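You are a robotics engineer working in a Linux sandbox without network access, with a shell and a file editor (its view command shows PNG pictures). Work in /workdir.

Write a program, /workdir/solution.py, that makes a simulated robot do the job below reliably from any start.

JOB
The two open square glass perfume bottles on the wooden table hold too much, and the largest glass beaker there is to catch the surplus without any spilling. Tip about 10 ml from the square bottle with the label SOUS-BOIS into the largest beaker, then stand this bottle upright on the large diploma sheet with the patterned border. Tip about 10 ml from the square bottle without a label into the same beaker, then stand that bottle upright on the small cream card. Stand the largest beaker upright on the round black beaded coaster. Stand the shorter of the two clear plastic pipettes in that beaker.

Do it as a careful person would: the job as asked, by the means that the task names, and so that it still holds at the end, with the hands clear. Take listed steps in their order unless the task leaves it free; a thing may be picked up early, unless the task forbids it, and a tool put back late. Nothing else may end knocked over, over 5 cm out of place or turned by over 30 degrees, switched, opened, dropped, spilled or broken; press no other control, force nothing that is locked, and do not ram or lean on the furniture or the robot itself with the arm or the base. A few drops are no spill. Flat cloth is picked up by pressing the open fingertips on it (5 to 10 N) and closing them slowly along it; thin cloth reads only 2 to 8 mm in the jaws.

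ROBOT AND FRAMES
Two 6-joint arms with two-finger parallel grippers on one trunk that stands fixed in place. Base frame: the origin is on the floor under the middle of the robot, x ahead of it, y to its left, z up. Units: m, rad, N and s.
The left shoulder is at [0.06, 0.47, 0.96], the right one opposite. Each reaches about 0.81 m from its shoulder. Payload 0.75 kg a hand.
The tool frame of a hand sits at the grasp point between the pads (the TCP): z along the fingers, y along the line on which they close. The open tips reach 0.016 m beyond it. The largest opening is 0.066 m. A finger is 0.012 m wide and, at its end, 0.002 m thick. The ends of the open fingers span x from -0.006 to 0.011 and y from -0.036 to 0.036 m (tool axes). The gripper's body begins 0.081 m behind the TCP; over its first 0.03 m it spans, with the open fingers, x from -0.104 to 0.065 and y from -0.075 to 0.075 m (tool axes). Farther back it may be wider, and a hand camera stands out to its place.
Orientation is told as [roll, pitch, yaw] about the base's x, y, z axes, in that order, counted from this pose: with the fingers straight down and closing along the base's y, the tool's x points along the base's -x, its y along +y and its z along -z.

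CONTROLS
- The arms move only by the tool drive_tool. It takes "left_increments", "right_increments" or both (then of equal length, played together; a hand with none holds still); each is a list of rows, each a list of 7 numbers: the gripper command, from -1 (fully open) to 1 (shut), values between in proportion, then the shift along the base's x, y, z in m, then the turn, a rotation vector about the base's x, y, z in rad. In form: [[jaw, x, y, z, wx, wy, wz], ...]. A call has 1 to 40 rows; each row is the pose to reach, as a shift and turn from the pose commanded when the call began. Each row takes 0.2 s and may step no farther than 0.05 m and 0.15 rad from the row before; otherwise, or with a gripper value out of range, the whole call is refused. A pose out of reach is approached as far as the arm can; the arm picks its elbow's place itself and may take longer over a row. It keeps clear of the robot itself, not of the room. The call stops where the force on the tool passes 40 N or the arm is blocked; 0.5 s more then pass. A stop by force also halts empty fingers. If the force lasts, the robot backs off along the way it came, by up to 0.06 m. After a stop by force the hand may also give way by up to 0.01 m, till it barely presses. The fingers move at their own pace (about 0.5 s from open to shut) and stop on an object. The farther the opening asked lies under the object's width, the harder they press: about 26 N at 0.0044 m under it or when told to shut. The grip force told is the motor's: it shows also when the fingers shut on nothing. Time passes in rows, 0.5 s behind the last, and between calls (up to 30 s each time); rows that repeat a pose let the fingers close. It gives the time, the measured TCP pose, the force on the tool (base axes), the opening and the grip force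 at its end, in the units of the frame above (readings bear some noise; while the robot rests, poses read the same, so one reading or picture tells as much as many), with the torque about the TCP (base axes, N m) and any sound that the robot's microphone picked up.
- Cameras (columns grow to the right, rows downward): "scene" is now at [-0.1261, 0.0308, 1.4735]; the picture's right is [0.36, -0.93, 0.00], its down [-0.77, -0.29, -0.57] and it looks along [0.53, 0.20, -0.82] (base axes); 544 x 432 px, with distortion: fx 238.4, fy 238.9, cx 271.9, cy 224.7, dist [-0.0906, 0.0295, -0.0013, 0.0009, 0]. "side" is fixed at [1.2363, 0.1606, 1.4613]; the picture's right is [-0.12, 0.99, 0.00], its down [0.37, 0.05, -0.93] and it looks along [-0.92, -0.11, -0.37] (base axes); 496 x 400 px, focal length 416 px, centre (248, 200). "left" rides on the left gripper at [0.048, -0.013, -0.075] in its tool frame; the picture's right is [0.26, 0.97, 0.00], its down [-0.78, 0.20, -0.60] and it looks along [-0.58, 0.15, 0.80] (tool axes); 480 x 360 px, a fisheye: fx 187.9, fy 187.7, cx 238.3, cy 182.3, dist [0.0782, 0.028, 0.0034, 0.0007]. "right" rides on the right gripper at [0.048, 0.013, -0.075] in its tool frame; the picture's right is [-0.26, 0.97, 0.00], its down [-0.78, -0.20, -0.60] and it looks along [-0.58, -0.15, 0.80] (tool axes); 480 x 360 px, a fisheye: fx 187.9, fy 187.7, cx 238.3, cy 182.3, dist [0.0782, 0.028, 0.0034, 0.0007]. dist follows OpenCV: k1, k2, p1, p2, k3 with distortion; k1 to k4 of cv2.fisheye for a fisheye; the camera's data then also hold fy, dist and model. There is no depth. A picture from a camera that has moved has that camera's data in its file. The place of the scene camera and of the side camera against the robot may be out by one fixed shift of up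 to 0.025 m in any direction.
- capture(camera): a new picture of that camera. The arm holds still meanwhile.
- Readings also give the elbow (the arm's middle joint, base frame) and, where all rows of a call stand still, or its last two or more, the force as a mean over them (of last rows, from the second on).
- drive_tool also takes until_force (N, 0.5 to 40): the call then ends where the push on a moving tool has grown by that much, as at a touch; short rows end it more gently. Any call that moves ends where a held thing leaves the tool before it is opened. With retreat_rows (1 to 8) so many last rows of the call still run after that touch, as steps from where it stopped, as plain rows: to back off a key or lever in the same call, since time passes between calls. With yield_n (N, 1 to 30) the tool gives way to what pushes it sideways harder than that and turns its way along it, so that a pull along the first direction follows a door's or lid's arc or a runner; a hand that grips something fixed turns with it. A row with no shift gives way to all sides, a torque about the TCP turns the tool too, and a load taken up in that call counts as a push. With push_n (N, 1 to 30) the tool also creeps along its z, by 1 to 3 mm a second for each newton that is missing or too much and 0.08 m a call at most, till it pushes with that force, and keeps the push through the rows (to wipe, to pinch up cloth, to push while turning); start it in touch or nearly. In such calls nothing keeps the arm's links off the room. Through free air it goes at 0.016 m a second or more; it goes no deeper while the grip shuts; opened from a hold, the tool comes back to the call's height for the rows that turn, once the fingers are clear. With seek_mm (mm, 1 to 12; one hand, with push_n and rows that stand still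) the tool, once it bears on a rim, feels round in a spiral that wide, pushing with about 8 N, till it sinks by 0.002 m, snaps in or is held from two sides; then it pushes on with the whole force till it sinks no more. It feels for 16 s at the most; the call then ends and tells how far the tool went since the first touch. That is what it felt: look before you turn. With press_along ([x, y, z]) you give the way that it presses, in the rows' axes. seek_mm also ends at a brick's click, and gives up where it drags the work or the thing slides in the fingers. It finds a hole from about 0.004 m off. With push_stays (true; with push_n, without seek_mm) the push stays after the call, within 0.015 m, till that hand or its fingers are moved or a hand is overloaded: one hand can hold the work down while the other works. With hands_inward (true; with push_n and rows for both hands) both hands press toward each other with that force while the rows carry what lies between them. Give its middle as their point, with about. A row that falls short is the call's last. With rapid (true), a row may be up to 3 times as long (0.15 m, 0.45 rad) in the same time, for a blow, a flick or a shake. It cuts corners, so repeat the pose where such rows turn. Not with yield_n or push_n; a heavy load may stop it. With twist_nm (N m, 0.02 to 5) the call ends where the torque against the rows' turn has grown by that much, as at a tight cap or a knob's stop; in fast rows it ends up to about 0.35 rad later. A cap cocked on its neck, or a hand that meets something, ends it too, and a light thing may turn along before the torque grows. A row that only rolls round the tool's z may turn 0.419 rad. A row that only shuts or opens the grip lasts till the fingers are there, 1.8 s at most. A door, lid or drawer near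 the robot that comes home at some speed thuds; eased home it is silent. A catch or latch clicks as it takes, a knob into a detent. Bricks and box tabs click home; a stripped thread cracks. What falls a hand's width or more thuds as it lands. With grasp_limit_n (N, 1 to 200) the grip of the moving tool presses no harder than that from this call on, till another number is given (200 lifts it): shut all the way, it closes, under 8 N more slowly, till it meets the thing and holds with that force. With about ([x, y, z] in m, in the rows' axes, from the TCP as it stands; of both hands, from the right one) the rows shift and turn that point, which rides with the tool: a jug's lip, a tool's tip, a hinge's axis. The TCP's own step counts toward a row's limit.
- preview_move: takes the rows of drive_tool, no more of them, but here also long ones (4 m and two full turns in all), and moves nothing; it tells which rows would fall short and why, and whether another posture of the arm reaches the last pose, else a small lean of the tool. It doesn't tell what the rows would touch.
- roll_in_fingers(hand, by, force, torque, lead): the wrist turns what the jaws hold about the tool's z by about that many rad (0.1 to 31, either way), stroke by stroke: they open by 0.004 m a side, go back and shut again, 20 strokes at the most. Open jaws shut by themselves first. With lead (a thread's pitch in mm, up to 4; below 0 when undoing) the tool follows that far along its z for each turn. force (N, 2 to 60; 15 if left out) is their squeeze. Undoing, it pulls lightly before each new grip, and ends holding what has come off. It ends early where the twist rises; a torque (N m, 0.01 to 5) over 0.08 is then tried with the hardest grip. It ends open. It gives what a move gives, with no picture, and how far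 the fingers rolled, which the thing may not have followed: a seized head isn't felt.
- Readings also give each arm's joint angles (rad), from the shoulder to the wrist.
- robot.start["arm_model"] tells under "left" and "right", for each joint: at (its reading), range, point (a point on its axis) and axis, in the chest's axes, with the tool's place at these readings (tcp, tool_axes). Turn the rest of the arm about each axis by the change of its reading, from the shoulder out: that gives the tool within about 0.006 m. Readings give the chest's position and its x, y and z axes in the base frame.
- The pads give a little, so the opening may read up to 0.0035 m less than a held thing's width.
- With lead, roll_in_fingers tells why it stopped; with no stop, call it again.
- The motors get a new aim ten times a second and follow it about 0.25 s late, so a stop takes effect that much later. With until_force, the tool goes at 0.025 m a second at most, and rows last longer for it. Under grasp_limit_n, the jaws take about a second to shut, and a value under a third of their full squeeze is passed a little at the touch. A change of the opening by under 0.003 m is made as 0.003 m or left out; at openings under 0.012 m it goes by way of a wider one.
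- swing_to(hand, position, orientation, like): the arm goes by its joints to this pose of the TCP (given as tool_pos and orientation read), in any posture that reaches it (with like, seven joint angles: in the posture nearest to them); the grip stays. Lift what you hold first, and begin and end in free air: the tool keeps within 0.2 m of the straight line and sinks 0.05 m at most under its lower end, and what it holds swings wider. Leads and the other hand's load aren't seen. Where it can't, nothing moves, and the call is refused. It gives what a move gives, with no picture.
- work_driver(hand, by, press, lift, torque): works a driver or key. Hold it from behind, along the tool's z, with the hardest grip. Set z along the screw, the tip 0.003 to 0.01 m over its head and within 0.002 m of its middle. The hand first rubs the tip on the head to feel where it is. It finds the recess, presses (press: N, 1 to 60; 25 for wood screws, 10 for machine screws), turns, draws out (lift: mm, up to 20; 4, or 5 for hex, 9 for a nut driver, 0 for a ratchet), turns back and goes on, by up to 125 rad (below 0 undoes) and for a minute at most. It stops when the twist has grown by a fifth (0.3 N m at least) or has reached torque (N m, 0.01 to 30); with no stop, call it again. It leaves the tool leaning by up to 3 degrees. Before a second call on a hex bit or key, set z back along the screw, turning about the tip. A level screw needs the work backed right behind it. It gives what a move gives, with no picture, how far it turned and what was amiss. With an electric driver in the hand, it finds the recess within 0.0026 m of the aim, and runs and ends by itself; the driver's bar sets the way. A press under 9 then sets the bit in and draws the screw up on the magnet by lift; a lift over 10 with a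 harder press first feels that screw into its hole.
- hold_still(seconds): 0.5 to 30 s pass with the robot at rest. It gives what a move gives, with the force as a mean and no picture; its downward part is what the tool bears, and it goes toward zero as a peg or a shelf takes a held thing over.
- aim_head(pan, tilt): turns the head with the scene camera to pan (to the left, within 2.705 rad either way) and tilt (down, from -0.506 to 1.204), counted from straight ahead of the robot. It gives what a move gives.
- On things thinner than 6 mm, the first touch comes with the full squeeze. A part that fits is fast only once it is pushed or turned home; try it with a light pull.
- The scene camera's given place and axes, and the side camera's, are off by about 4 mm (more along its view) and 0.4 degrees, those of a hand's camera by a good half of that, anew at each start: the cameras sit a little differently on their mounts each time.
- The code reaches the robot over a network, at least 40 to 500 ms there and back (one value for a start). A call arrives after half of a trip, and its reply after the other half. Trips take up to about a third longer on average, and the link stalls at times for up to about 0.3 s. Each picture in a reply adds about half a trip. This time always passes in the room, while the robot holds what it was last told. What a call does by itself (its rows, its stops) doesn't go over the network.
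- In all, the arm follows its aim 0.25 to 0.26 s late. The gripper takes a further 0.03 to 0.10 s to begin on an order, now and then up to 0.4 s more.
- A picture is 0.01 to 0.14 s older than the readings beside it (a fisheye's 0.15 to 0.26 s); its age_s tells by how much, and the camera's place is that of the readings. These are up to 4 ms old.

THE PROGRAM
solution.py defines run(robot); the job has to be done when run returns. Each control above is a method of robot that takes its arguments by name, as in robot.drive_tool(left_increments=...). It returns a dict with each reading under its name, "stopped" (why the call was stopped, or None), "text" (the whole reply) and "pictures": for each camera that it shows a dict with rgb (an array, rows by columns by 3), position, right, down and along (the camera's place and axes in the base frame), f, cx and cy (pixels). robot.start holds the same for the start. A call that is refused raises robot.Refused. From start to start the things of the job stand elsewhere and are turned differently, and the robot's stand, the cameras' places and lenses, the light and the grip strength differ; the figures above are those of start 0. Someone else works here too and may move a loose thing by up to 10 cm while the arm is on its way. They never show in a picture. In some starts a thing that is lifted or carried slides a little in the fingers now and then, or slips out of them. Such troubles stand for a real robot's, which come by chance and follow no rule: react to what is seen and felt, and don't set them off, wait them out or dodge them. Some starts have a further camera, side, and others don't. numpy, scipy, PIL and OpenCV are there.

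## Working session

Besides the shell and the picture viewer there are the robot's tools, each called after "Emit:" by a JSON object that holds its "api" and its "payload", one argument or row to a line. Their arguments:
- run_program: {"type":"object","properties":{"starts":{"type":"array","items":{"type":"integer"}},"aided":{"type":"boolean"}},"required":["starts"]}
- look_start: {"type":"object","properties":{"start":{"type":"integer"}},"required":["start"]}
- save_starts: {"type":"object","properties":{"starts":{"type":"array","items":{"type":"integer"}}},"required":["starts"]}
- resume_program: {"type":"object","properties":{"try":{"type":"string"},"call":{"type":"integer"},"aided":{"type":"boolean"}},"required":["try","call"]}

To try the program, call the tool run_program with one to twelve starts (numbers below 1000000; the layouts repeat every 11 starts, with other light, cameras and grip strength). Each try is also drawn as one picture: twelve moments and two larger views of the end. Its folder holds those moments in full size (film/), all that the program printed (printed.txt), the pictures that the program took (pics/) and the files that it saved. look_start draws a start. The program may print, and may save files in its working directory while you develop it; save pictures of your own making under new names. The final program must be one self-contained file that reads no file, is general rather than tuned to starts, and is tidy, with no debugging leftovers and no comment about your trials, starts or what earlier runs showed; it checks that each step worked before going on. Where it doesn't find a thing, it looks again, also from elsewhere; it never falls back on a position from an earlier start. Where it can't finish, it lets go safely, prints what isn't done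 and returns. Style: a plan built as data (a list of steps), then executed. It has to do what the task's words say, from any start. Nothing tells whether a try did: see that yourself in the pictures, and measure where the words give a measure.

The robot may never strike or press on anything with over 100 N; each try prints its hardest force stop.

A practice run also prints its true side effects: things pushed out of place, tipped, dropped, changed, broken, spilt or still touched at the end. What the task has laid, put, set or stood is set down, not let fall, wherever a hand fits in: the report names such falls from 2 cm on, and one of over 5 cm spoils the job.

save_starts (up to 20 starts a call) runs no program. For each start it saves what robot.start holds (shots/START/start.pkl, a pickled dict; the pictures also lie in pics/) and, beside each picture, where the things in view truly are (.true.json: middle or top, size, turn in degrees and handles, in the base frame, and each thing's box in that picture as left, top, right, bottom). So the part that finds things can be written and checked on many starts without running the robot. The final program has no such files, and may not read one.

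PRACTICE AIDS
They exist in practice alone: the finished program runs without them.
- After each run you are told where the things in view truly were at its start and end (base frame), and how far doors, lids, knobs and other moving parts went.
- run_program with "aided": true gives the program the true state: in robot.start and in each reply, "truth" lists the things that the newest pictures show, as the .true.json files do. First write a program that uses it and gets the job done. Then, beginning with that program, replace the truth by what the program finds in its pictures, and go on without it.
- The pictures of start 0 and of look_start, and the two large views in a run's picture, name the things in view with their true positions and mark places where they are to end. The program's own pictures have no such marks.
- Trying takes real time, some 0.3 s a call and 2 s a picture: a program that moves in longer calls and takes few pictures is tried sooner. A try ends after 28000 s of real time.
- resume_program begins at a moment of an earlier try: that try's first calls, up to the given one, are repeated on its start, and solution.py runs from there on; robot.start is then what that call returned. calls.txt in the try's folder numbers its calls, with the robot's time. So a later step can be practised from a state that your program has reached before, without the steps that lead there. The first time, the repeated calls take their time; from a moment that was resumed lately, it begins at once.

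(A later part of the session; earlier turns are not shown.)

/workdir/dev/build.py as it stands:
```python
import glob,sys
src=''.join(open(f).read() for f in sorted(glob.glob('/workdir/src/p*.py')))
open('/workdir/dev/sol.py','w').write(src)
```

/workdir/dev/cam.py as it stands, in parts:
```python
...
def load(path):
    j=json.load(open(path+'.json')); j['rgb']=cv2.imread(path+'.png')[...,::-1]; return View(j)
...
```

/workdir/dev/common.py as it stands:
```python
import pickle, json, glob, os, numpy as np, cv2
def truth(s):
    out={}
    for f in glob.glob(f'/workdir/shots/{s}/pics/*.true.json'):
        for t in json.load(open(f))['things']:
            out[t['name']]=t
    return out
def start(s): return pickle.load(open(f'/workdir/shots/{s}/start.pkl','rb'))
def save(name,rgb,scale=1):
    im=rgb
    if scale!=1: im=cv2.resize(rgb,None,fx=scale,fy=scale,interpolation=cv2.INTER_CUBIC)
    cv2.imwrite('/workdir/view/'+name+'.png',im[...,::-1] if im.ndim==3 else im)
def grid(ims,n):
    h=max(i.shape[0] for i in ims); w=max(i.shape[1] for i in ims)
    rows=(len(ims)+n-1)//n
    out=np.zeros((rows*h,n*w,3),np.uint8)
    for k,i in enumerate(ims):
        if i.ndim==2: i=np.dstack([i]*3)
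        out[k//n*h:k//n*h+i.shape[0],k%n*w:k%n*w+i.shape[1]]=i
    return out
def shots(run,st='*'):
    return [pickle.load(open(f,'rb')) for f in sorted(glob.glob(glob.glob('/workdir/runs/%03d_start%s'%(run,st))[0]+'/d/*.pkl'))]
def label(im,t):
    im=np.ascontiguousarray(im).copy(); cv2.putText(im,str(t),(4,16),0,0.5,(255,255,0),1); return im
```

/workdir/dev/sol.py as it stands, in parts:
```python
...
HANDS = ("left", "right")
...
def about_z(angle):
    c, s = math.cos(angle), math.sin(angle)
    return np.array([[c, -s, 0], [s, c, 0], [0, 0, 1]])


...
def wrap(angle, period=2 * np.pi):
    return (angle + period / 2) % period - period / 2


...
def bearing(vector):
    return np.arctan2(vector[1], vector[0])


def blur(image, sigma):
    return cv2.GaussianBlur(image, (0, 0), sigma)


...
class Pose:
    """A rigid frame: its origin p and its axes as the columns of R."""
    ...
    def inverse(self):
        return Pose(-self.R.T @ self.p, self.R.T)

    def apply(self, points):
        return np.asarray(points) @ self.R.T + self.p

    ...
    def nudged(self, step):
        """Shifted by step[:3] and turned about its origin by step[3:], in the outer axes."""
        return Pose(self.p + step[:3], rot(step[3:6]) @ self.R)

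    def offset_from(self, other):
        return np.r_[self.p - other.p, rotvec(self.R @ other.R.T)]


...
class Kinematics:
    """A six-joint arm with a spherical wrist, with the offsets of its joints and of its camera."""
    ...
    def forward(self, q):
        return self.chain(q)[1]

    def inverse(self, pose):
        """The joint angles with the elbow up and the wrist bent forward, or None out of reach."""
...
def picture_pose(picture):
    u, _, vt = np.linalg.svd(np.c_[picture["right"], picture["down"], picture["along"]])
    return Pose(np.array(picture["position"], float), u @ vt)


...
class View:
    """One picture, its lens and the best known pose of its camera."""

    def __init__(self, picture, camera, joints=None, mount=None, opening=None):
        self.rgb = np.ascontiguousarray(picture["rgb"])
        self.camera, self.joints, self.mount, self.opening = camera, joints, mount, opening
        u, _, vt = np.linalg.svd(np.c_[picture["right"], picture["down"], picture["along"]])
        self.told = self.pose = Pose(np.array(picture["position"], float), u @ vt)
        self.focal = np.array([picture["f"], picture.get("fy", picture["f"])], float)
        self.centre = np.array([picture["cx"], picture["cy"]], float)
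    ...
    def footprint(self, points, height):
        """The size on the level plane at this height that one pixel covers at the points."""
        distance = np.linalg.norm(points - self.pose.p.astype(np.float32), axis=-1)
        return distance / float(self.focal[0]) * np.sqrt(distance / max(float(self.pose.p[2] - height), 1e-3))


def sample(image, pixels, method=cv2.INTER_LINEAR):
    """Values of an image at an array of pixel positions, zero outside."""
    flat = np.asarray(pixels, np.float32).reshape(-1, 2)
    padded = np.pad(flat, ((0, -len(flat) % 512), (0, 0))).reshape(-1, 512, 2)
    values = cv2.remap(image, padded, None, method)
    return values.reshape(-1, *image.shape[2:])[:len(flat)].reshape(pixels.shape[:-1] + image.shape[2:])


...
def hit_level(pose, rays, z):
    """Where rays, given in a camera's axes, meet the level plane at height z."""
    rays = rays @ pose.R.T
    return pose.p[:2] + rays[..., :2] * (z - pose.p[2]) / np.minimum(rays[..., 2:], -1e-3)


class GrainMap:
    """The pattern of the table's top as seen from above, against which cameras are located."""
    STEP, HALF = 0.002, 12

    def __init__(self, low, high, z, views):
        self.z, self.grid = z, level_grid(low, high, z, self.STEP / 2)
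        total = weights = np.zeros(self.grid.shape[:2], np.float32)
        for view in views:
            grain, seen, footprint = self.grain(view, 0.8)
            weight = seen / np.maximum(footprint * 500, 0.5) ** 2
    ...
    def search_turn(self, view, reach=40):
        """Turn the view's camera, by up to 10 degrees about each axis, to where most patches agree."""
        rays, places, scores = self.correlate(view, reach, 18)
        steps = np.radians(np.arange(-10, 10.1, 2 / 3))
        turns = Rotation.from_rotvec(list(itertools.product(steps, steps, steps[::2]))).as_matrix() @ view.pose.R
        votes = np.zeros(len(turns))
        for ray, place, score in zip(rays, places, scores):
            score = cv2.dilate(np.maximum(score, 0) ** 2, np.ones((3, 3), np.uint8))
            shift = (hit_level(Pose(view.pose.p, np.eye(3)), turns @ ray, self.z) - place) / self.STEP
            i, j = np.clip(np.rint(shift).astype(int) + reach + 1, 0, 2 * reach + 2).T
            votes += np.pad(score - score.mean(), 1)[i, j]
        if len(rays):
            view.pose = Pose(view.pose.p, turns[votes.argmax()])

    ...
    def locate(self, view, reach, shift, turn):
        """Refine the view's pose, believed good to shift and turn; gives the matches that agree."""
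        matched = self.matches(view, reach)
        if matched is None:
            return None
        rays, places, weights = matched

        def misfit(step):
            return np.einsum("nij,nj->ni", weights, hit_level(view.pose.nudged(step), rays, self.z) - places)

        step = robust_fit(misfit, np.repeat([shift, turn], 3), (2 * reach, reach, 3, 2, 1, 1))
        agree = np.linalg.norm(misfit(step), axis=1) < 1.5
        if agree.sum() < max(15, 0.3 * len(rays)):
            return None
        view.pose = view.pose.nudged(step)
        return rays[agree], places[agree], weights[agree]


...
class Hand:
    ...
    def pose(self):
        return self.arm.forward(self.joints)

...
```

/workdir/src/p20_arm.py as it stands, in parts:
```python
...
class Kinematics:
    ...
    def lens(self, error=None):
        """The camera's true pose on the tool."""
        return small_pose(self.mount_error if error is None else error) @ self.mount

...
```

View /workdir/view/a.png

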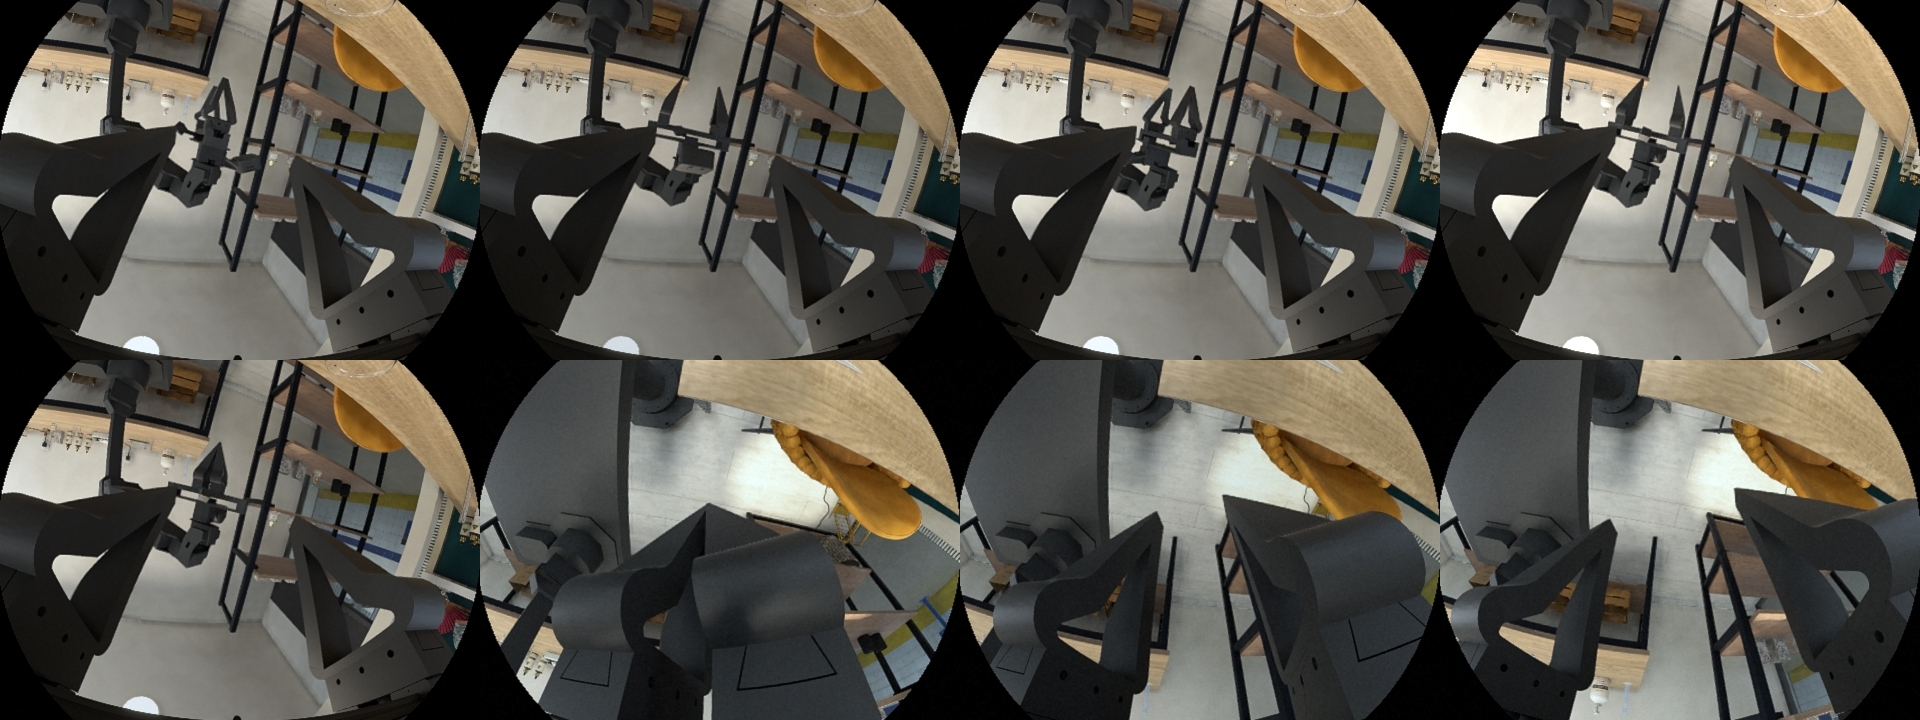

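```bash
cd /workdir; sed -i 's/FRICTION = np.array(.*/FRICTION = np.array([0.0015, 0.012, 0.006, 0.001, 0.002, 0.001])/' src/p50_hand.py
cat > src/p30_view.py <<'E'


# ---------------------------------------------------------------- pictures

class View:
    """One picture, its lens and the best known pose of its camera."""

    def __init__(self, picture, arm=None):
        self.rgb, self.arm = np.ascontiguousarray(picture["rgb"]), arm
        self.told = self.pose = picture_pose(picture)
        if arm:
            self.readings = arm.inverse(self.told @ arm.mount.inverse())
            self.pose = arm.camera(self.readings)
        self.focal = [float(picture["f"]), float(picture.get("fy", picture["f"]))]
        self.centre = [float(picture["cx"]), float(picture["cy"])]
        self.dist = [float(k) for k in picture.get("dist", [0] * 5)]
        self.fisheye = picture.get("model") == "fisheye"
        channels = np.log(self.rgb.astype(np.float32) + 8)
        self.light, self.pale = channels.mean(-1), channels[..., 2] - channels[..., 0]
        self.free = np.pad(np.ones(np.subtract(self.light.shape, 4), np.uint8), 2)
        if self.fisheye:
            rows, columns = np.indices(self.light.shape)
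            self.free[np.hypot(columns - self.centre[0], rows - self.centre[1]) > 0.48 * columns.shape[1]] = 0

    def pixels(self, local):
        x, y, z = np.moveaxis(local, -1, 0)
        k = self.dist
        if self.fisheye:
            r = np.hypot(x, y) + 1e-9
            t = np.minimum(np.arctan2(r, z), 1.45)
            s = t * t
            gain = t * (1 + s * (k[0] + s * (k[1] + s * (k[2] + s * k[3])))) / r
            x, y = x * gain, y * gain
        else:
            x, y = x / np.maximum(z, 1e-3), y / np.maximum(z, 1e-3)
            s = np.minimum(x * x + y * y, 4)
            gain = 1 + s * (k[0] + s * (k[1] + s * k[4]))
            x, y = (x * gain + 2 * k[2] * x * y + k[3] * (s + 2 * x * x),
                    y * gain + 2 * k[3] * x * y + k[2] * (s + 2 * y * y))
        return np.stack([x * self.focal[0] + self.centre[0], y * self.focal[1] + self.centre[1]], -1)

    def local(self, points):
        points = np.asarray(points)
        return (points - self.pose.p.astype(points.dtype)) @ self.pose.R.astype(points.dtype)

    def project(self, points):
        return self.pixels(self.local(points)).astype(np.float32)

    def footprint(self, points, height):
        """The size on the level plane at this height that one pixel covers at the points."""
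        x, y, z = np.moveaxis(points - self.pose.p.astype(np.float32), -1, 0)
        return (x * x + y * y + z * z) ** 0.75 / (self.focal[0] * max(float(self.pose.p[2] - height), 1e-3) ** 0.5)

    def hide(self, corners):
        """Mark what the convex body with these corners covers as unseen."""
        pairs = np.array(list(itertools.combinations(corners, 2)))
        edges = np.linspace(pairs[:, 0], pairs[:, 1], 9).reshape(-1, 3)
        cv2.fillConvexPoly(self.free, cv2.convexHull(np.int32(self.project(edges))), 0)


def sample(image, pixels, method=cv2.INTER_LINEAR):
    """Values of an image at an array of pixel positions, zero outside."""
    flat = np.asarray(pixels, np.float32).reshape(-1, 2)
    padded = np.pad(flat, ((0, -len(flat) % 512), (0, 0))).reshape(-1, 512, 2)
    values = cv2.remap(image, padded, None, method)
    return values.reshape(-1, *image.shape[2:])[:len(flat)].reshape(pixels.shape[:-1] + image.shape[2:])


def level_grid(low, high, z, step):
    x, y = np.meshgrid(np.arange(low[0], high[0], step), np.arange(low[1], high[1], step), indexing="ij")
    return np.stack([x, y, np.full_like(x, z)], -1).astype(np.float32)


def hit_level(pose, rays, z):
    """Where rays, given in a camera's axes, meet the level plane at height z."""
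    rays = rays @ pose.R.T
    return pose.p[:2] + rays[..., :2] * (z - pose.p[2]) / np.minimum(rays[..., 2:], -1e-3)
E
cat > src/p35_calib.py <<'E'


# ---------------------------------------------------------------- locating cameras by the table's grain

class GrainMap:
    """The pattern of the table's top as seen from above, against which cameras are located."""
    STEP, HALF = 0.002, 12

    def __init__(self, low, high, z, views):
        self.low, self.high, self.z, self.grid = low, high, z, level_grid(low, high, z, self.STEP / 2)
        total = weights = np.zeros(self.grid.shape[:2], np.float32)
        for view in views:
            grain, seen, footprint = self.grain(view, 0.8)
            weight = seen / np.maximum(footprint * 500, 0.5) ** 2
            total, weights = total + weight * grain, weights + weight
        self.pattern = blur(total / (weights + 1e-6), 0.9)[::2, ::2]
        self.known = weights[::2, ::2] > 0

    def grain(self, view, fine):
        red, blue = np.float32(view.rgb[..., 0]), view.rgb[..., 2]
        usable = np.uint8((red > 70) & (red > 0.9 * blue) & (blue < 245))
        usable = cv2.morphologyEx(usable, cv2.MORPH_CLOSE, np.ones((3, 3), np.uint8))
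        usable = cv2.erode(usable, np.ones((5, 5), np.uint8)) & view.free
        pixels, footprint = view.project(self.grid), view.footprint(self.grid, self.z)
        seen = np.float32(sample(usable, pixels, cv2.INTER_NEAREST) * (footprint < 0.008))
        light, cover = sample(view.light, pixels, cv2.INTER_CUBIC), blur(seen, 5) + 1e-4
        detail = blur((light - blur(light * seen, 5) / cover) * seen, fine)
        contrast = np.sqrt(blur(detail ** 2, 5) / cover + 0.008 ** 2)
        return np.tanh(0.7 * detail / contrast) * seen, seen, footprint

    def correlate(self, view, reach, stride):
        """For patches of the view: their places, and how well the map matches them at each shift."""
        grain, seen, _ = self.grain(view, 1.2)
        half, size = self.HALF, 2 * self.HALF + 1
        cover = cv2.blur(seen[::2, ::2] * self.known, (size, size))
        i, j = stride * np.array(np.nonzero(cover[half:-half:stride, half:-half:stride] > 0.7))
        places = self.grid[2 * (i + half), 2 * (j + half)].astype(float)
        if not len(places):
            return places, []

        def windows(image, width):
            return np.lib.stride_tricks.sliding_window_view(image, (width, width))[i, j]

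        pattern, patches = np.pad(self.pattern, reach), windows(grain[::2, ::2], size)
        energy = cv2.boxFilter(pattern ** 2, -1, (size, size), normalize=False)[half:, half:] + 10
        match = fftconvolve(windows(pattern, size + 2 * reach), patches[:, ::-1, ::-1], "valid", axes=(1, 2))
        norm = windows(energy, 2 * reach + 1) * (np.sum(patches ** 2, (1, 2), keepdims=True) + 1)
        return places, match / np.sqrt(norm)

    def search_turn(self, view, reach=40):
        """Turn the view's camera, by up to 10 degrees about each axis, to where most patches agree."""
        steps = np.radians(np.arange(-10, 10.1, 2 / 3))
        turns = Rotation.from_rotvec(list(itertools.product(steps, steps, steps[::2]))).as_matrix()
        rows, votes, eye = np.float32(turns.transpose(1, 2, 0)), np.zeros(len(turns)), np.float32(view.pose.p)
        for place, score in zip(*self.correlate(view, reach, 18)):
            score = cv2.dilate(np.maximum(score, 0) ** 2, np.ones((3, 3), np.uint8))
            ray = np.float32(place) - eye
            turned = ray @ rows
            shift = (turned[:2] * (ray[2] / np.minimum(turned[2], -1e-3)) - ray[:2, None]) / self.STEP
            i, j = np.clip(shift + (reach + 1.5), 0, 2 * reach + 2).astype(int)
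            votes += np.pad(score - score.mean(), 1)[i, j]
        if votes.any():
            view.pose = Pose(view.pose.p, turns[votes.argmax()] @ view.pose.R)

    def matches(self, view, reach):
        """Places on the map, the view's rays that show them, and a weight matrix for each."""
        found = []
        for place, score in zip(*self.correlate(view, reach, 10)):
            i, j = divmod(int(score.argmax()), len(score))
            if score[i, j] < 0.35 or min(i, j) < 1 or max(i, j) >= 2 * reach:
                continue
            n = score[i - 1:i + 2, j - 1:j + 2].astype(float)
            mixed = (n[0, 2] + n[2, 0] - n[0, 0] - n[2, 2]) / 4
            bend = np.array([[2 * n[1, 1] - n[0, 1] - n[2, 1], mixed], [mixed, 2 * n[1, 1] - n[1, 0] - n[1, 2]]])
            if bend[0, 0] > 0 and np.linalg.det(bend) > 0.005 * np.trace(bend):
                peak = np.clip(np.linalg.solve(bend, [n[2, 1] - n[0, 1], n[1, 2] - n[1, 0]]) / 2, -1, 1)
                weight = np.linalg.cholesky(bend * n[1, 1] / (1.1 - n[1, 1])).T / 0.0005
                found.append((place[:2], place - np.r_[peak + [i - reach, j - reach], 0] * self.STEP, weight))
        if len(found) < 15:
            return None
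        places, seen, weights = (np.array(column) for column in zip(*found))
        return places, view.local(seen), weights

    def locate(self, view, reach, shift, turn):
        """Refine the view's pose, believed good to shift and turn; gives the matches that agree."""
        matched = self.matches(view, reach)
        if matched is None:
            return None
        places, rays, weights = matched

        def misfit(step):
            return np.einsum("nij,nj->ni", weights, hit_level(view.pose.nudged(step), rays, self.z) - places)

        step = robust_fit(misfit, np.repeat([shift, turn], 3), (2 * reach, reach, 3, 2, 1, 1))
        agree = np.linalg.norm(misfit(step), axis=1) < 1.5
        if agree.sum() < max(15, 0.3 * len(rays)):
            return None
        view.pose = view.pose.nudged(step)
        return places[agree], rays[agree], weights[agree]


def robust_fit(misfit, spread, scales, x=None):
    """Gauss-Newton with a prior of this spread about zero; rows beyond each round's scale fade out."""
    x = np.zeros(len(spread)) if x is None else x
    for scale in scales:
        rows = misfit(x)
        slope = np.stack([misfit(x + step) - rows for step in np.diag(spread * 1e-3)], -1) * 1e3
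        weight = 1 / (1 + np.sum(rows ** 2, 1) / scale ** 2)
        slope, rows = (slope * weight[:, None, None]).reshape(-1, len(x)), (rows * weight[:, None]).ravel()
        x = x - spread * np.linalg.solve(slope.T @ slope + np.eye(len(x)), slope.T @ rows + x / spread)
    return x


def calibrate(arms, head, views, low, high, z):
    """Fit the table's height, the head camera's pose and the arms' errors so that all views agree.

    Gives the map of the table, or None if too few of an arm's views could be matched.
    """
    spread = np.r_[0.03, [0.015] * 3, [0.007] * 3,
                   np.tile([0.025, 0.003, 0.003, 0.05, 0.05, 0.05] + [0.0023] * 3 + [0.004] * 3, len(arms))]

    def errors(x, arm):
        return x[7:].reshape(-1, 12)[arms.index(arm)]

    def camera(x, view):
        return view.arm.camera(view.readings, errors(x, view.arm)) if view.arm else view.told.nudged(x[1:7])

    grain, x = GrainMap(low, high, z, [head]), np.zeros(len(spread))
    for view in views:
        grain.search_turn(view)
        grain.locate(view, 6, 0.015, 0.03)
    for scales in (100, 30, 10, 3, 1.5, 1), (3, 1.5, 1):
        matched = {view: grain.locate(view, 4, 0.004, 0.008) for view in [head, *views]}
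        matched = {view: matches for view, matches in matched.items() if matches}
        if any(sum(view.arm is arm for view in matched) < 3 for arm in arms):
            return None
        places, _, weights = (np.concatenate(column) for column in zip(*matched.values()))
        cell = np.unique(places, axis=0, return_inverse=True)[1].ravel()
        trust = np.sum(weights ** 2, (1, 2))

        def misfit(x):
            hits = np.concatenate([hit_level(camera(x, view), matches[1], z + x[0])
                                   for view, matches in matched.items()])
            middle = np.transpose([np.bincount(cell, trust * axis) / np.bincount(cell, trust) for axis in hits.T])
            return np.einsum("nij,nj->ni", weights, hits - middle[cell])

        x = robust_fit(misfit, spread, scales, x)
        for view in [head, *views]:
            view.pose = camera(x, view)
        grain = GrainMap(low, high, z + x[0], matched)
    for arm in arms:
        arm.offsets, arm.mount_error = np.split(errors(x, arm), 2)
    for view in views:
        grain.locate(view, 3, 0.001, 0.002)
    return GrainMap(low, high, grain.z, [head, *views])
E
cd dev; python build.py; cat > ds.py <<'E'
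from common import *
import sol,time
from sol import *
np.set_printoptions(precision=2,suppress=True,linewidth=200)
def mkview(s,arms): return View(s['pic'],arms.get(s['cam']))
def arms_of(st): return {h:Kinematics(start(st%11),h) for h in HANDS}
E
cat > t_hull.py <<'E'
from ds import *
S=shots(6,0); arms=arms_of(0)
arms['left'].offsets=np.array([-18,0,0,83.5,5,-46])/1e3; arms['left'].mount_error=np.array([-.4,2.7,0,-4.5,1.2,-.4])/1e3
arms['right'].offsets=np.array([10.7,0,0,1,-29,10.5])/1e3; arms['right'].mount_error=np.array([-2.5,2.9,4.4,-1.3,-2.7,0])/1e3
ims=[]
for i,ax in ((0,0),(1,1),(3,1),(4,1)):
    v=mkview(S[i],arms); P=arms['right'].forward(S[i]['q']['right']+arms['right'].offsets)
    u,w=np.meshgrid(np.arange(-0.13,0.13,0.0006),np.arange(0.03,-0.27,-0.0006))
    L=np.zeros(u.shape+(3,)); L[...,ax]=u; L[...,2]=w
    im=sample(v.rgb,v.project(P.apply(L)),cv2.INTER_CUBIC); im=np.uint8(255*(im/255)**0.6)
    for k in np.arange(-0.12,0.13,0.02): cv2.line(im,(int((k+.13)/.0006),0),(int((k+.13)/.0006),500),(255,0,0) if abs(k)<1e-6 else (0,160,0),1)
    for k in np.arange(0.02,-0.27,-0.02): cv2.line(im,(0,int((.03-k)/.0006)),(500,int((.03-k)/.0006)),(255,0,0) if abs(k)<1e-6 else (0,160,0),1)
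    ims.append(im); print(P.inverse().apply(v.pose.p))
save('a',grid(ims,4))
E
python t_hull.py
```

```text
[ 0.06  0.34 -0.09]
[-0.34  0.06 -0.08]
[ 0.33  0.11 -0.08]
[ 0.33  0.11 -0.08]
```

View /workdir/view/a.png

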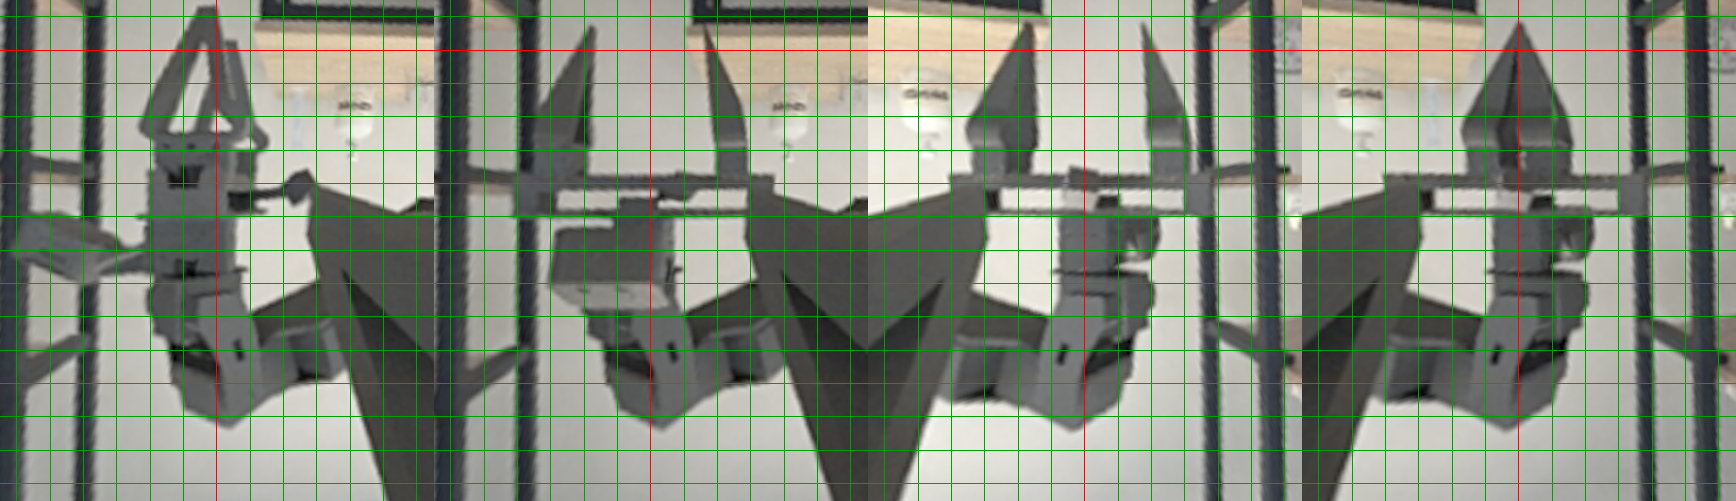

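```bash
cd /workdir; cat > src/p40_things.py <<'E'


# ---------------------------------------------------------------- finding things

def rounded_box(length, width, radius):
    turn = np.linspace(0, 2 * np.pi, 72, endpoint=False) + np.pi / 72
    return (np.sign(np.cos(turn)) * (length / 2 - radius) + 1j * np.sign(np.sin(turn)) * (width / 2 - radius)
            + radius * np.exp(1j * turn))


def spouted_rim(radius, spout):
    turn = np.linspace(-np.pi, np.pi, 72, endpoint=False)
    return (radius + spout * np.exp(-(turn / 0.3) ** 2)) * np.exp(1j * turn)


def dropper(length, bulb_length, bulb, stem):
    """The outline of a pipette whose tip points along x."""
    along = np.array([0, 0.005, bulb_length - 0.006, bulb_length + 0.004, 0.72 * length, length]) - length / 2
    side = along - 0.5j * np.array([0.4 * bulb, bulb, bulb, stem, stem, 0.003])
    return np.r_[side, side[::-1].conj()]


@dataclass(frozen=True, eq=False)
class Shape:
    """A kind of thing: its outline from above, the height at which that shows, and its looks.

    Outlines are polygons of complex numbers. A dark or pale thing stands out from the wood,
    glass only shows lines. The outline repeats itself after a turn by period.
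    """
    outline: np.ndarray
    level: float
    height: float
    looks: str
    period: float
    least: float

    def edge(self, count=72):
        """Evenly spaced points of the outline and their outward normals."""
        closed = np.r_[self.outline, self.outline[:1]]
        length = np.r_[0, np.cumsum(np.abs(np.diff(closed)))]
        points = np.interp(np.linspace(0, length[-1], 2 * count + 1), length, closed)
        tangent = np.diff(points[::2])
        return points[1::2], -1j * tangent / np.abs(tangent)


BOTTLE = Shape(rounded_box(0.055, 0.032, 0.005), 0.052, 0.071, "glass", np.pi, 0.2)
BEAKER = Shape(spouted_rim(0.0355, 0.005), 0.094, 0.095, "glass", 2 * np.pi, 0.15)
COASTER = Shape(rounded_box(0.122, 0.122, 0.061), 0.011, 0.021, "dark", 0.01, 0.4)
DIPLOMA = Shape(rounded_box(0.205, 0.147, 0.001), 0.001, 0.001, "pale", np.pi, 0.3)
CARD = Shape(rounded_box(0.09, 0.055, 0.001), 0.001, 0.001, "pale", np.pi, 0.3)
SHORT_PIPETTE = Shape(dropper(0.156, 0.04, 0.013, 0.0075), 0.005, 0.013, "pale", 2 * np.pi, 0.25)
LONG_PIPETTE = Shape(dropper(0.299, 0.05, 0.02, 0.009), 0.007, 0.02, "pale", 2 * np.pi, 0.25)


def edge_field(views, grid, step, looks):
    """The mean edge direction, as a complex number, that the views show on a level grid."""
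    total, weights = 0, 0
    for view in views:
        pixels, footprint = view.project(grid), view.footprint(grid, float(grid[0, 0, 2]))
        image = blur(view.pale if looks == "pale" else view.light, max(0.6, 0.4 * step / footprint.min()))
        slope = np.gradient(sample(image, pixels, cv2.INTER_CUBIC))
        grain = np.maximum(footprint, step)
        edge = (slope[0] + 1j * slope[1]) * grain / step
        edge = edge / np.hypot(np.abs(edge), 0.035)
        weight = sample(view.free, pixels, cv2.INTER_NEAREST) / np.maximum(grain * 1000, 1) ** 2
        total = total + weight * {"dark": edge, "pale": -edge, "glass": edge ** 2}[looks]
        weights = weights + weight
    mean = np.complex64(total / (weights + 0.01))
    return blur(np.dstack([mean.real, mean.imag]), max(0.7, 0.0008 / step))


def match_outline(shape, views, low, high, z, step, turns):
    """Over a grid of places from low to high: how well the shape fits at best, and at which turn."""
    points, normals = shape.edge()
    margin = int(np.abs(points).max() / step) + 2
    grid = level_grid(low - margin * step, high + margin * step, z + shape.level, step)
    real, imaginary = cv2.split(edge_field(views, grid, step, shape.looks))
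    places = grid[margin:-margin, margin:-margin]
    rows, columns = places.shape[:2]
    best, best_turn = np.full((rows, columns), -1.0), np.zeros((rows, columns))
    for turn in turns:
        spin, fit = np.exp(1j * turn), np.zeros((rows, columns), np.float32)
        wanted = (normals * spin) ** (2 if shape.looks == "glass" else 1) / len(points)
        for point, normal in zip(points * spin / step + margin * (1 + 1j), wanted.tolist()):
            i, j = round(point.real), round(point.imag)
            fit += normal.real * real[i:i + rows, j:j + columns]
            fit += normal.imag * imaginary[i:i + rows, j:j + columns]
        best_turn[fit > best] = turn
        best = np.maximum(best, fit)
    return places[..., :2].astype(float), best, best_turn


def detect(shape, views, low, high, z, count=1):
    """The places of the shape between low and high, best first, as pairs of fit and pose."""
    size = np.abs(shape.outline).max()
    places, fits, turns = match_outline(shape, views, low, high, z, 0.002, np.arange(0, shape.period, 0.004 / size))
    found = []
    for _ in range(count):
        at = np.unravel_index(fits.argmax(), fits.shape)
        fits[np.linalg.norm(places - places[at], axis=-1) < size] = -1
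        found.append(refine(shape, views, standing(places[at], z, turns[at])))
    return sorted(found, key=lambda entry: -entry[0])


def refine(shape, views, pose, reach=0.003):
    spread = np.linspace(-1, 1, 11) * 1.5 * reach / np.abs(shape.outline).max()
    places, fits, turns = match_outline(shape, views, pose.p[:2] - reach, pose.p[:2] + reach, pose.p[2], 0.0005,
                                        bearing(pose.R[:, 0]) + spread)
    at = np.unravel_index(fits.argmax(), fits.shape)
    return fits[at], standing(places[at], pose.p[2], turns[at])


def standing(place, z, turn):
    return Pose(np.array([place[0], place[1], z]), about_z(turn))
E
cat > src/p45_hull.py <<'E'


# ---------------------------------------------------------------- room to move

def finger_corners(opening, side):
    """The corners of one finger in the tool frame."""
    return np.array([[x, side * (opening / 2 + out), z]
                     for z, half, thick in ((0.018, 0.008, 0.003), (-0.048, 0.034, 0.031), (-0.1, 0.034, 0.031))
                     for x in (-half, half) for out in (-0.002, thick)])
E
cd dev; python build.py; cat > t_cal.py <<'E'
from ds import *
import sys,time
def mk(s,arms):
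    v=mkview(s,arms)
    if v.arm:
        P=v.pose@v.arm.lens().inverse()
        for sd in(-1,1): v.hide(P.apply(finger_corners(0.066,sd)))
    return v
for st in map(int,sys.argv[1:]):
    S=shots(5,st); T=truth(st); c=np.array(T['scent test card']['centre']); lo,hi=c[:2]+[-0.24,-0.28],c[:2]+[0.2,0.52]
    for sel in (range(19),[0,2,4,6,8,13,17],[1,3,5,7,9,14,18]):
        arms=arms_of(st); head=mk(S[0],arms); V=[mk(S[2+19*k+i],arms) for k in (0,1) for i in sel]
        t=time.time(); g=calibrate(list(arms.values()),head,V,lo,hi,0.95)
        print(st,len(sel),'%.1fs'%(time.time()-t),'z %.4f'%g.z,'head',head.pose.offset_from(head.told)*1000)
        for h in HANDS: print('   ',arms[h].offsets*1000,arms[h].mount_error*1000, 'res',np.array([v.pose.offset_from(arms[h].camera(v.readings)) for v in V if v.arm is arms[h]]).std(0)*1000)
        if len(sel)==19:
            pickle.dump((arms,head,V,g.z),open(f'cache/cal5_{st}.pkl','wb')); full=arms; VV=V
        else:
            print('    tcp diff',[np.sqrt(np.mean([(arms[h].forward(v.readings+arms[h].offsets).offset_from(full[h].forward(v.readings+full[h].offsets)))**2 for v in VV if v.arm is full[h]],0))*1000 for h in HANDS])
E
export OMP_NUM_THREADS=1 OPENBLAS_NUM_THREADS=1; (python t_cal.py 0 1 > /tmp/o1 2>&1 &  python t_cal.py 6 8 > /tmp/o2 2>&1; wait); cat /tmp/o1 /tmp/o2
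```

```text
0 19 58.4s z 0.9402 head [19.5  -1.49 -4.92  1.63  5.29 10.36]
    [-17.34   0.96   0.55  81.93   4.97 -47.13] [-0.55  2.62 -0.86 -5.11  1.28 -0.28] res [0.31 0.35 0.52 1.66 1.48 1.17]
    [ 10.88   5.52 -10.67   1.55 -28.14   9.15] [-2.48  2.5   4.18 -1.72 -2.75  0.07] res [0.46 0.44 0.61 1.53 1.64 1.8 ]
0 7 21.1s z 0.9395 head [20.94 -1.97 -6.66  3.54  5.4  10.56]
    [-18.23   3.62  -2.5   85.45   6.98 -46.4 ] [ 0.09  2.79 -0.15 -2.59 -1.15 -0.29] res [0.45 0.14 0.42 0.83 1.53 1.03]
    [ 10.42   8.64 -12.9    3.09 -27.91   9.53] [-2.95  2.36  4.96 -2.87 -1.32  0.05] res [0.43 0.41 0.72 1.09 2.07 1.01]
    tcp diff [array([0.51, 0.2 , 0.23, 3.83, 1.1 , 1.15]), array([0.42, 0.56, 0.88, 0.27, 2.02, 0.52])]
0 7 19.9s z 0.9389 head [18.77 -0.82 -5.03  0.42  5.39  6.34]
    [-19.87   3.73  -1.34  80.24   3.34 -47.95] [-1.44  2.62  0.29 -5.92  3.53 -0.29] res [0.23 0.4  0.28 1.18 0.81 0.59]
    [  9.02  -2.29   1.12  -0.29 -31.83  10.8 ] [-1.69  3.18  4.74  0.03 -4.02  0.07] res [0.4  0.34 0.28 1.11 0.69 1.85]
    tcp diff [array([0.62, 1.61, 0.5 , 1.98, 0.57, 2.41]), array([0.29, 2.28, 0.42, 0.92, 0.76, 3.6 ])]
1 19 43.2s z 0.9401 head [21.61 -9.29 -8.41  8.2  -0.48 -0.3 ]
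    [ 30.59  -1.79  -4.08 -60.85  33.29  19.86] [-0.96  0.57  2.07 -0.31 -4.05  0.13] res [0.34 0.42 0.42 1.11 1.1  0.9 ]
    [ 20.85   1.45  -2.52 -31.37 -13.43 -18.78] [-1.04 -0.41  1.3  -4.95  0.71 -0.12] res [0.27 0.27 0.27 0.76 0.92 0.59]
1 7 13.7s z 0.9411 head [21.58 -8.81 -8.17  7.71 -0.17  0.76]
    [ 31.39  -5.25  -0.07 -62.81  32.47  19.61] [-0.93  0.35  1.67 -2.23 -4.52  0.13] res [0.23 0.19 0.3  0.51 0.78 0.5 ]
    [ 23.6    0.89  -2.24 -32.94 -14.04 -17.28] [-0.93 -0.44  1.13 -5.78  0.21 -0.1 ] res [0.22 0.23 0.29 0.77 0.76 0.63]
    tcp diff [array([0.55, 0.73, 0.32, 1.46, 1.46, 0.78]), array([0.73, 0.58, 0.19, 0.93, 0.98, 1.33])]
1 7 17.9s z 0.9392 head [ 20.52  -9.99 -10.19   8.46  -2.81  -0.24]
    [ 30.83   0.9   -6.53 -60.41  33.62  19.34] [-0.51  0.84  2.44  1.4  -5.8   0.13] res [0.31 0.4  0.24 1.13 1.06 1.07]
    [ 19.73  -0.13   0.91 -32.07 -15.92 -19.96] [-0.92 -0.35  1.27 -5.05  1.13 -0.13] res [0.4  0.16 0.26 0.39 0.69 0.67]
    tcp diff [array([0.57, 0.41, 0.41, 0.51, 0.27, 0.75]), array([0.31, 0.56, 0.48, 0.59, 1.24, 1.06])]
6 19 58.4s z 0.9409 head [ 2.1   8.7  -4.77 -6.93  3.35 -0.54]
    [ 14.31  -3.14   0.86 -34.23  44.31 -20.55] [-1.02  3.59 -0.44  2.84 -5.67 -0.13] res [0.42 0.52 0.48 2.28 2.38 2.65]
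    [-10.23  -1.68   6.18  28.32  33.96 -75.57] [ 2.24  0.38 -3.47 -0.4   1.99 -0.47] res [0.53 0.51 0.53 1.28 1.68 1.1 ]
6 7 21.8s z 0.9412 head [ 6.04  9.43 -6.61 -8.62  6.01  2.89]
    [ 17.17 -11.1    8.63 -39.49  43.82 -23.62] [-0.46  2.81  1.57 -0.01 -5.67 -0.15] res [0.87 0.48 0.24 1.84 1.74 1.98]
    [ -7.13   2.8    3.1   30.25  33.65 -76.19] [ 1.3   0.14 -2.95 -0.74  1.59 -0.48] res [0.53 0.21 0.33 0.97 1.9  0.48]
    tcp diff [array([0.96, 1.89, 1.21, 4.56, 4.61, 4.33]), array([0.5 , 2.03, 0.87, 0.83, 1.84, 3.95])]
6 7 20.6s z 0.9448 head [ 2.3   8.55 -3.13 -7.27  2.16 -0.9 ]
    [ 10.5    1.79 -12.07 -31.03  51.64 -24.93] [-1.41  4.01 -2.26  1.96 -5.89 -0.15] res [0.4  0.36 0.29 1.54 1.   1.98]
    [ -9.19  -0.87  -4.15  29.39  42.94 -76.59] [ 2.29  0.17 -4.78  1.1   2.85 -0.49] res [0.1  0.51 0.33 0.95 2.41 1.85]
    tcp diff [array([0.69, 1.53, 1.74, 1.41, 1.79, 2.6 ]), array([0.64, 0.47, 2.79, 1.28, 0.77, 3.49])]
8 19 44.6s z 0.9402 head [-21.45  -0.75   2.16   0.44   1.37 -16.65]
    [-19.43   1.2   -4.26   4.24 -17.29  74.54] [-0.46 -3.69 -1.1   2.16 -4.93  0.47] res [0.45 0.96 0.59 2.23 2.11 3.  ]
    [ -4.18   1.28   1.92 -36.21  53.97   7.71] [-2.08 -0.7  -5.56 -3.44 -2.47  0.06] res [0.96 0.77 0.71 2.07 2.51 2.24]
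8 7 16.5s z 0.9369 head [-19.97   3.15   3.5   -3.2    3.8  -16.41]
    [-13.68  -7.75   7.45   4.85 -22.38  75.23] [-0.64 -3.93  2.18 -1.08 -3.09  0.49] res [0.51 0.51 0.72 1.83 1.98 2.25]
    [ -3.78  14.07 -10.   -39.38  54.59   4.98] [-1.23 -0.8  -6.78 -3.42 -2.08  0.03] res [0.87 0.62 0.79 1.4  1.78 2.18]
    tcp diff [array([1.4 , 3.06, 1.07, 1.1 , 1.8 , 4.92]), array([2.14, 2.53, 2.08, 3.61, 2.66, 1.99])]
8 7 18.4s z 0.9391 head [-23.32  -0.85   4.57  -0.14   0.9  -17.52]
    [-18.07   1.22  -7.48   2.76 -15.35  77.19] [-1.16 -3.23  0.25  7.06 -4.99  0.49] res [0.24 1.02 0.3  2.51 2.   3.16]
    [ -6.     4.81  -5.08 -38.73  58.71   4.45] [-0.87 -0.37 -5.82 -3.36 -3.32  0.03] res [0.88 0.82 0.63 1.51 1.01 2.27]
    tcp diff [array([0.32, 0.26, 1.01, 1.12, 1.15, 1.13]), array([1.34, 0.45, 0.58, 3.02, 2.66, 1.68])]
```

```bash
cd /workdir/dev; cat > t_det.py <<'E'
from ds import *
import sys
N={'Sous-Bois perfume bottle':BOTTLE,'large glass beaker':BEAKER,'beaded black coaster':COASTER,'diploma card':DIPLOMA,'scent test card':CARD,'short plastic pipette':SHORT_PIPETTE,'long plastic pipette':LONG_PIPETTE}
for st in map(int,sys.argv[1:]):
    arms,head,V,z=pickle.load(open(f'cache/cal5_{st}.pkl','rb')); T=truth(st)
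    c=np.array(T['scent test card']['centre']); lo,hi=c[:2]+[-0.24,-0.28],c[:2]+[0.08,0.52]
    W=[head]+[V[19*k+i] for k in (0,1) for i in [0,2,4,6,8,13,17]]
    for n,sh in N.items():
        t=time.time(); F=detect(sh,W,lo,hi,z,3); out=''
        for f,P in F:
            cand=[T[m] for m in T if m==n or (sh is BOTTLE and 'unlab' in m)]
            tt=min(cand,key=lambda t:np.linalg.norm(t['centre'][:2]-P.p[:2])); e=(P.p[:2]-tt['centre'][:2])*1000
            out+=' | %.2f '%f+(f'{e.round(1)} {np.degrees(wrap(bearing(P.R[:,0])-np.radians(tt["yaw"]),sh.period)):.0f}' if np.abs(e).max()<20 else f'x{(P.p[:2]*1000).round()}')
        print(st,n[:12],'%.1fs'%(time.time()-t),out)
E
export OMP_NUM_THREADS=1 OPENBLAS_NUM_THREADS=1; (python t_det.py 0 1 > /tmp/o1 2>&1 &  python t_det.py 6 8 > /tmp/o2 2>&1; wait); cat /tmp/o1 /tmp/o2
```

```text
0 Sous-Bois pe 1.1s  | 0.54 [-2.5  7.5] 2 | 0.47 [-3.   5.5] -1 | 0.28 x[494. 656.]
0 large glass  1.7s  | 0.54 [4.5 7. ] 7 | 0.26 x[392. 278.] | 0.22 x[290. 164.]
0 beaded black 1.3s  | 0.62 [1.  5.5] 0 | 0.22 x[583. 614.] | 0.21 x[361. 577.]
0 diploma card 5.7s  | 0.88 [-2.   5.5] 0 | 0.37 x[587. 598.] | 0.32 x[478. 107.]
0 scent test c 1.7s  | 0.87 [1. 7.] -0 | 0.47 x[479. 499.] | 0.47 x[481. 442.]
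0 short plasti 3.6s  | 0.75 [2.5 6. ] 89 | 0.73 x[525. 482.] | 0.65 x[523. 561.]
0 long plastic 7.5s  | 0.74 [-2.5 -9. ] 89 | 0.38 x[515.   5.] | 0.35 x[356. 527.]
1 Sous-Bois pe 1.0s  | 0.43 [-1.  2.] -2 | 0.39 [1.  1.5] 3 | 0.37 x[271. 422.]
1 large glass  1.7s  | 0.48 [ 3.5 -1.5] -2 | 0.23 x[289. 348.] | 0.18 x[ 334. -350.]
1 beaded black 1.4s  | 0.79 [0.5 1. ] 0 | 0.26 x[536. 428.] | 0.20 x[340. 338.]
1 diploma card 5.1s  | 0.86 [-3.   0.5] 0 | 0.38 x[537. 351.] | 0.33 x[ 398. -111.]
1 scent test c 1.4s  | 0.91 [-0.  2.] 1 | 0.47 x[428. 244.] | 0.45 x[430. 186.]
1 short plasti 2.9s  | 0.76 [2.  1.5] 90 | 0.69 x[475. 225.] | 0.55 x[473. 304.]
1 long plastic 7.0s  | 0.68 [ -3.5 -14.5] 89 | 0.41 x[ 463. -247.] | 0.33 x[ 247. -207.]
6 Sous-Bois pe 1.1s  | 0.47 [-6.5 -1.5] -1 | 0.45 [-7.  -0.5] -0 | 0.23 x[324. 312.]
6 large glass  1.6s  | 0.51 [-5.5  0. ] -2 | 0.20 x[ 344. -264.] | 0.20 x[585. 364.]
6 beaded black 1.3s  | 0.61 [-7.5 -1. ] 0 | 0.21 x[448. 328.] | 0.21 x[388. 278.]
6 diploma card 5.9s  | 0.89 [-7. -2.] -0 | 0.40 x[585. 297.] | 0.32 x[ 468. -200.]
6 scent test c 1.7s  | 0.91 [-7.5 -0.5] -0 | 0.47 x[474. 192.] | 0.47 x[476. 134.]
6 short plasti 3.6s  | 0.72 x[520. 173.] | 0.70 [-8.  0.] 89 | 0.60 x[519. 251.]
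6 long plastic 8.9s  | 0.65 x[517. 226.] | 0.37 x[ 502. -302.] | 0.35 x[348. 220.]
8 Sous-Bois pe 1.1s  | 0.38 [ 2. -1.] -2 | 0.33 [2.5 0.5] 1 | 0.32 x[228. 296.]
8 large glass  1.8s  | 0.51 [-3.5 -8.5] -1 | 0.15 x[266. 172.] | 0.13 x[ 242. -161.]
8 beaded black 1.3s  | 0.69 [-3. -6.] 0 | 0.33 x[415. 524.] | 0.25 x[342. 518.]
8 diploma card 3.8s  | 0.72 [ 1.  -4.5] -2 | 0.35 x[548. 549.] | 0.33 x[394.  80.]
8 scent test c 1.3s  | 0.90 [-2. -8.] -1 | 0.46 x[434. 436.] | 0.45 x[435. 380.]
8 short plasti 2.5s  | 0.77 x[481. 433.] | 0.74 x[481. 512.] | 0.72 [-6. -7.] 88
8 long plastic 6.1s  | 0.74 [  4.5 -12.5] 87 | 0.43 x[477. 338.] | 0.38 x[456. -59.]
```

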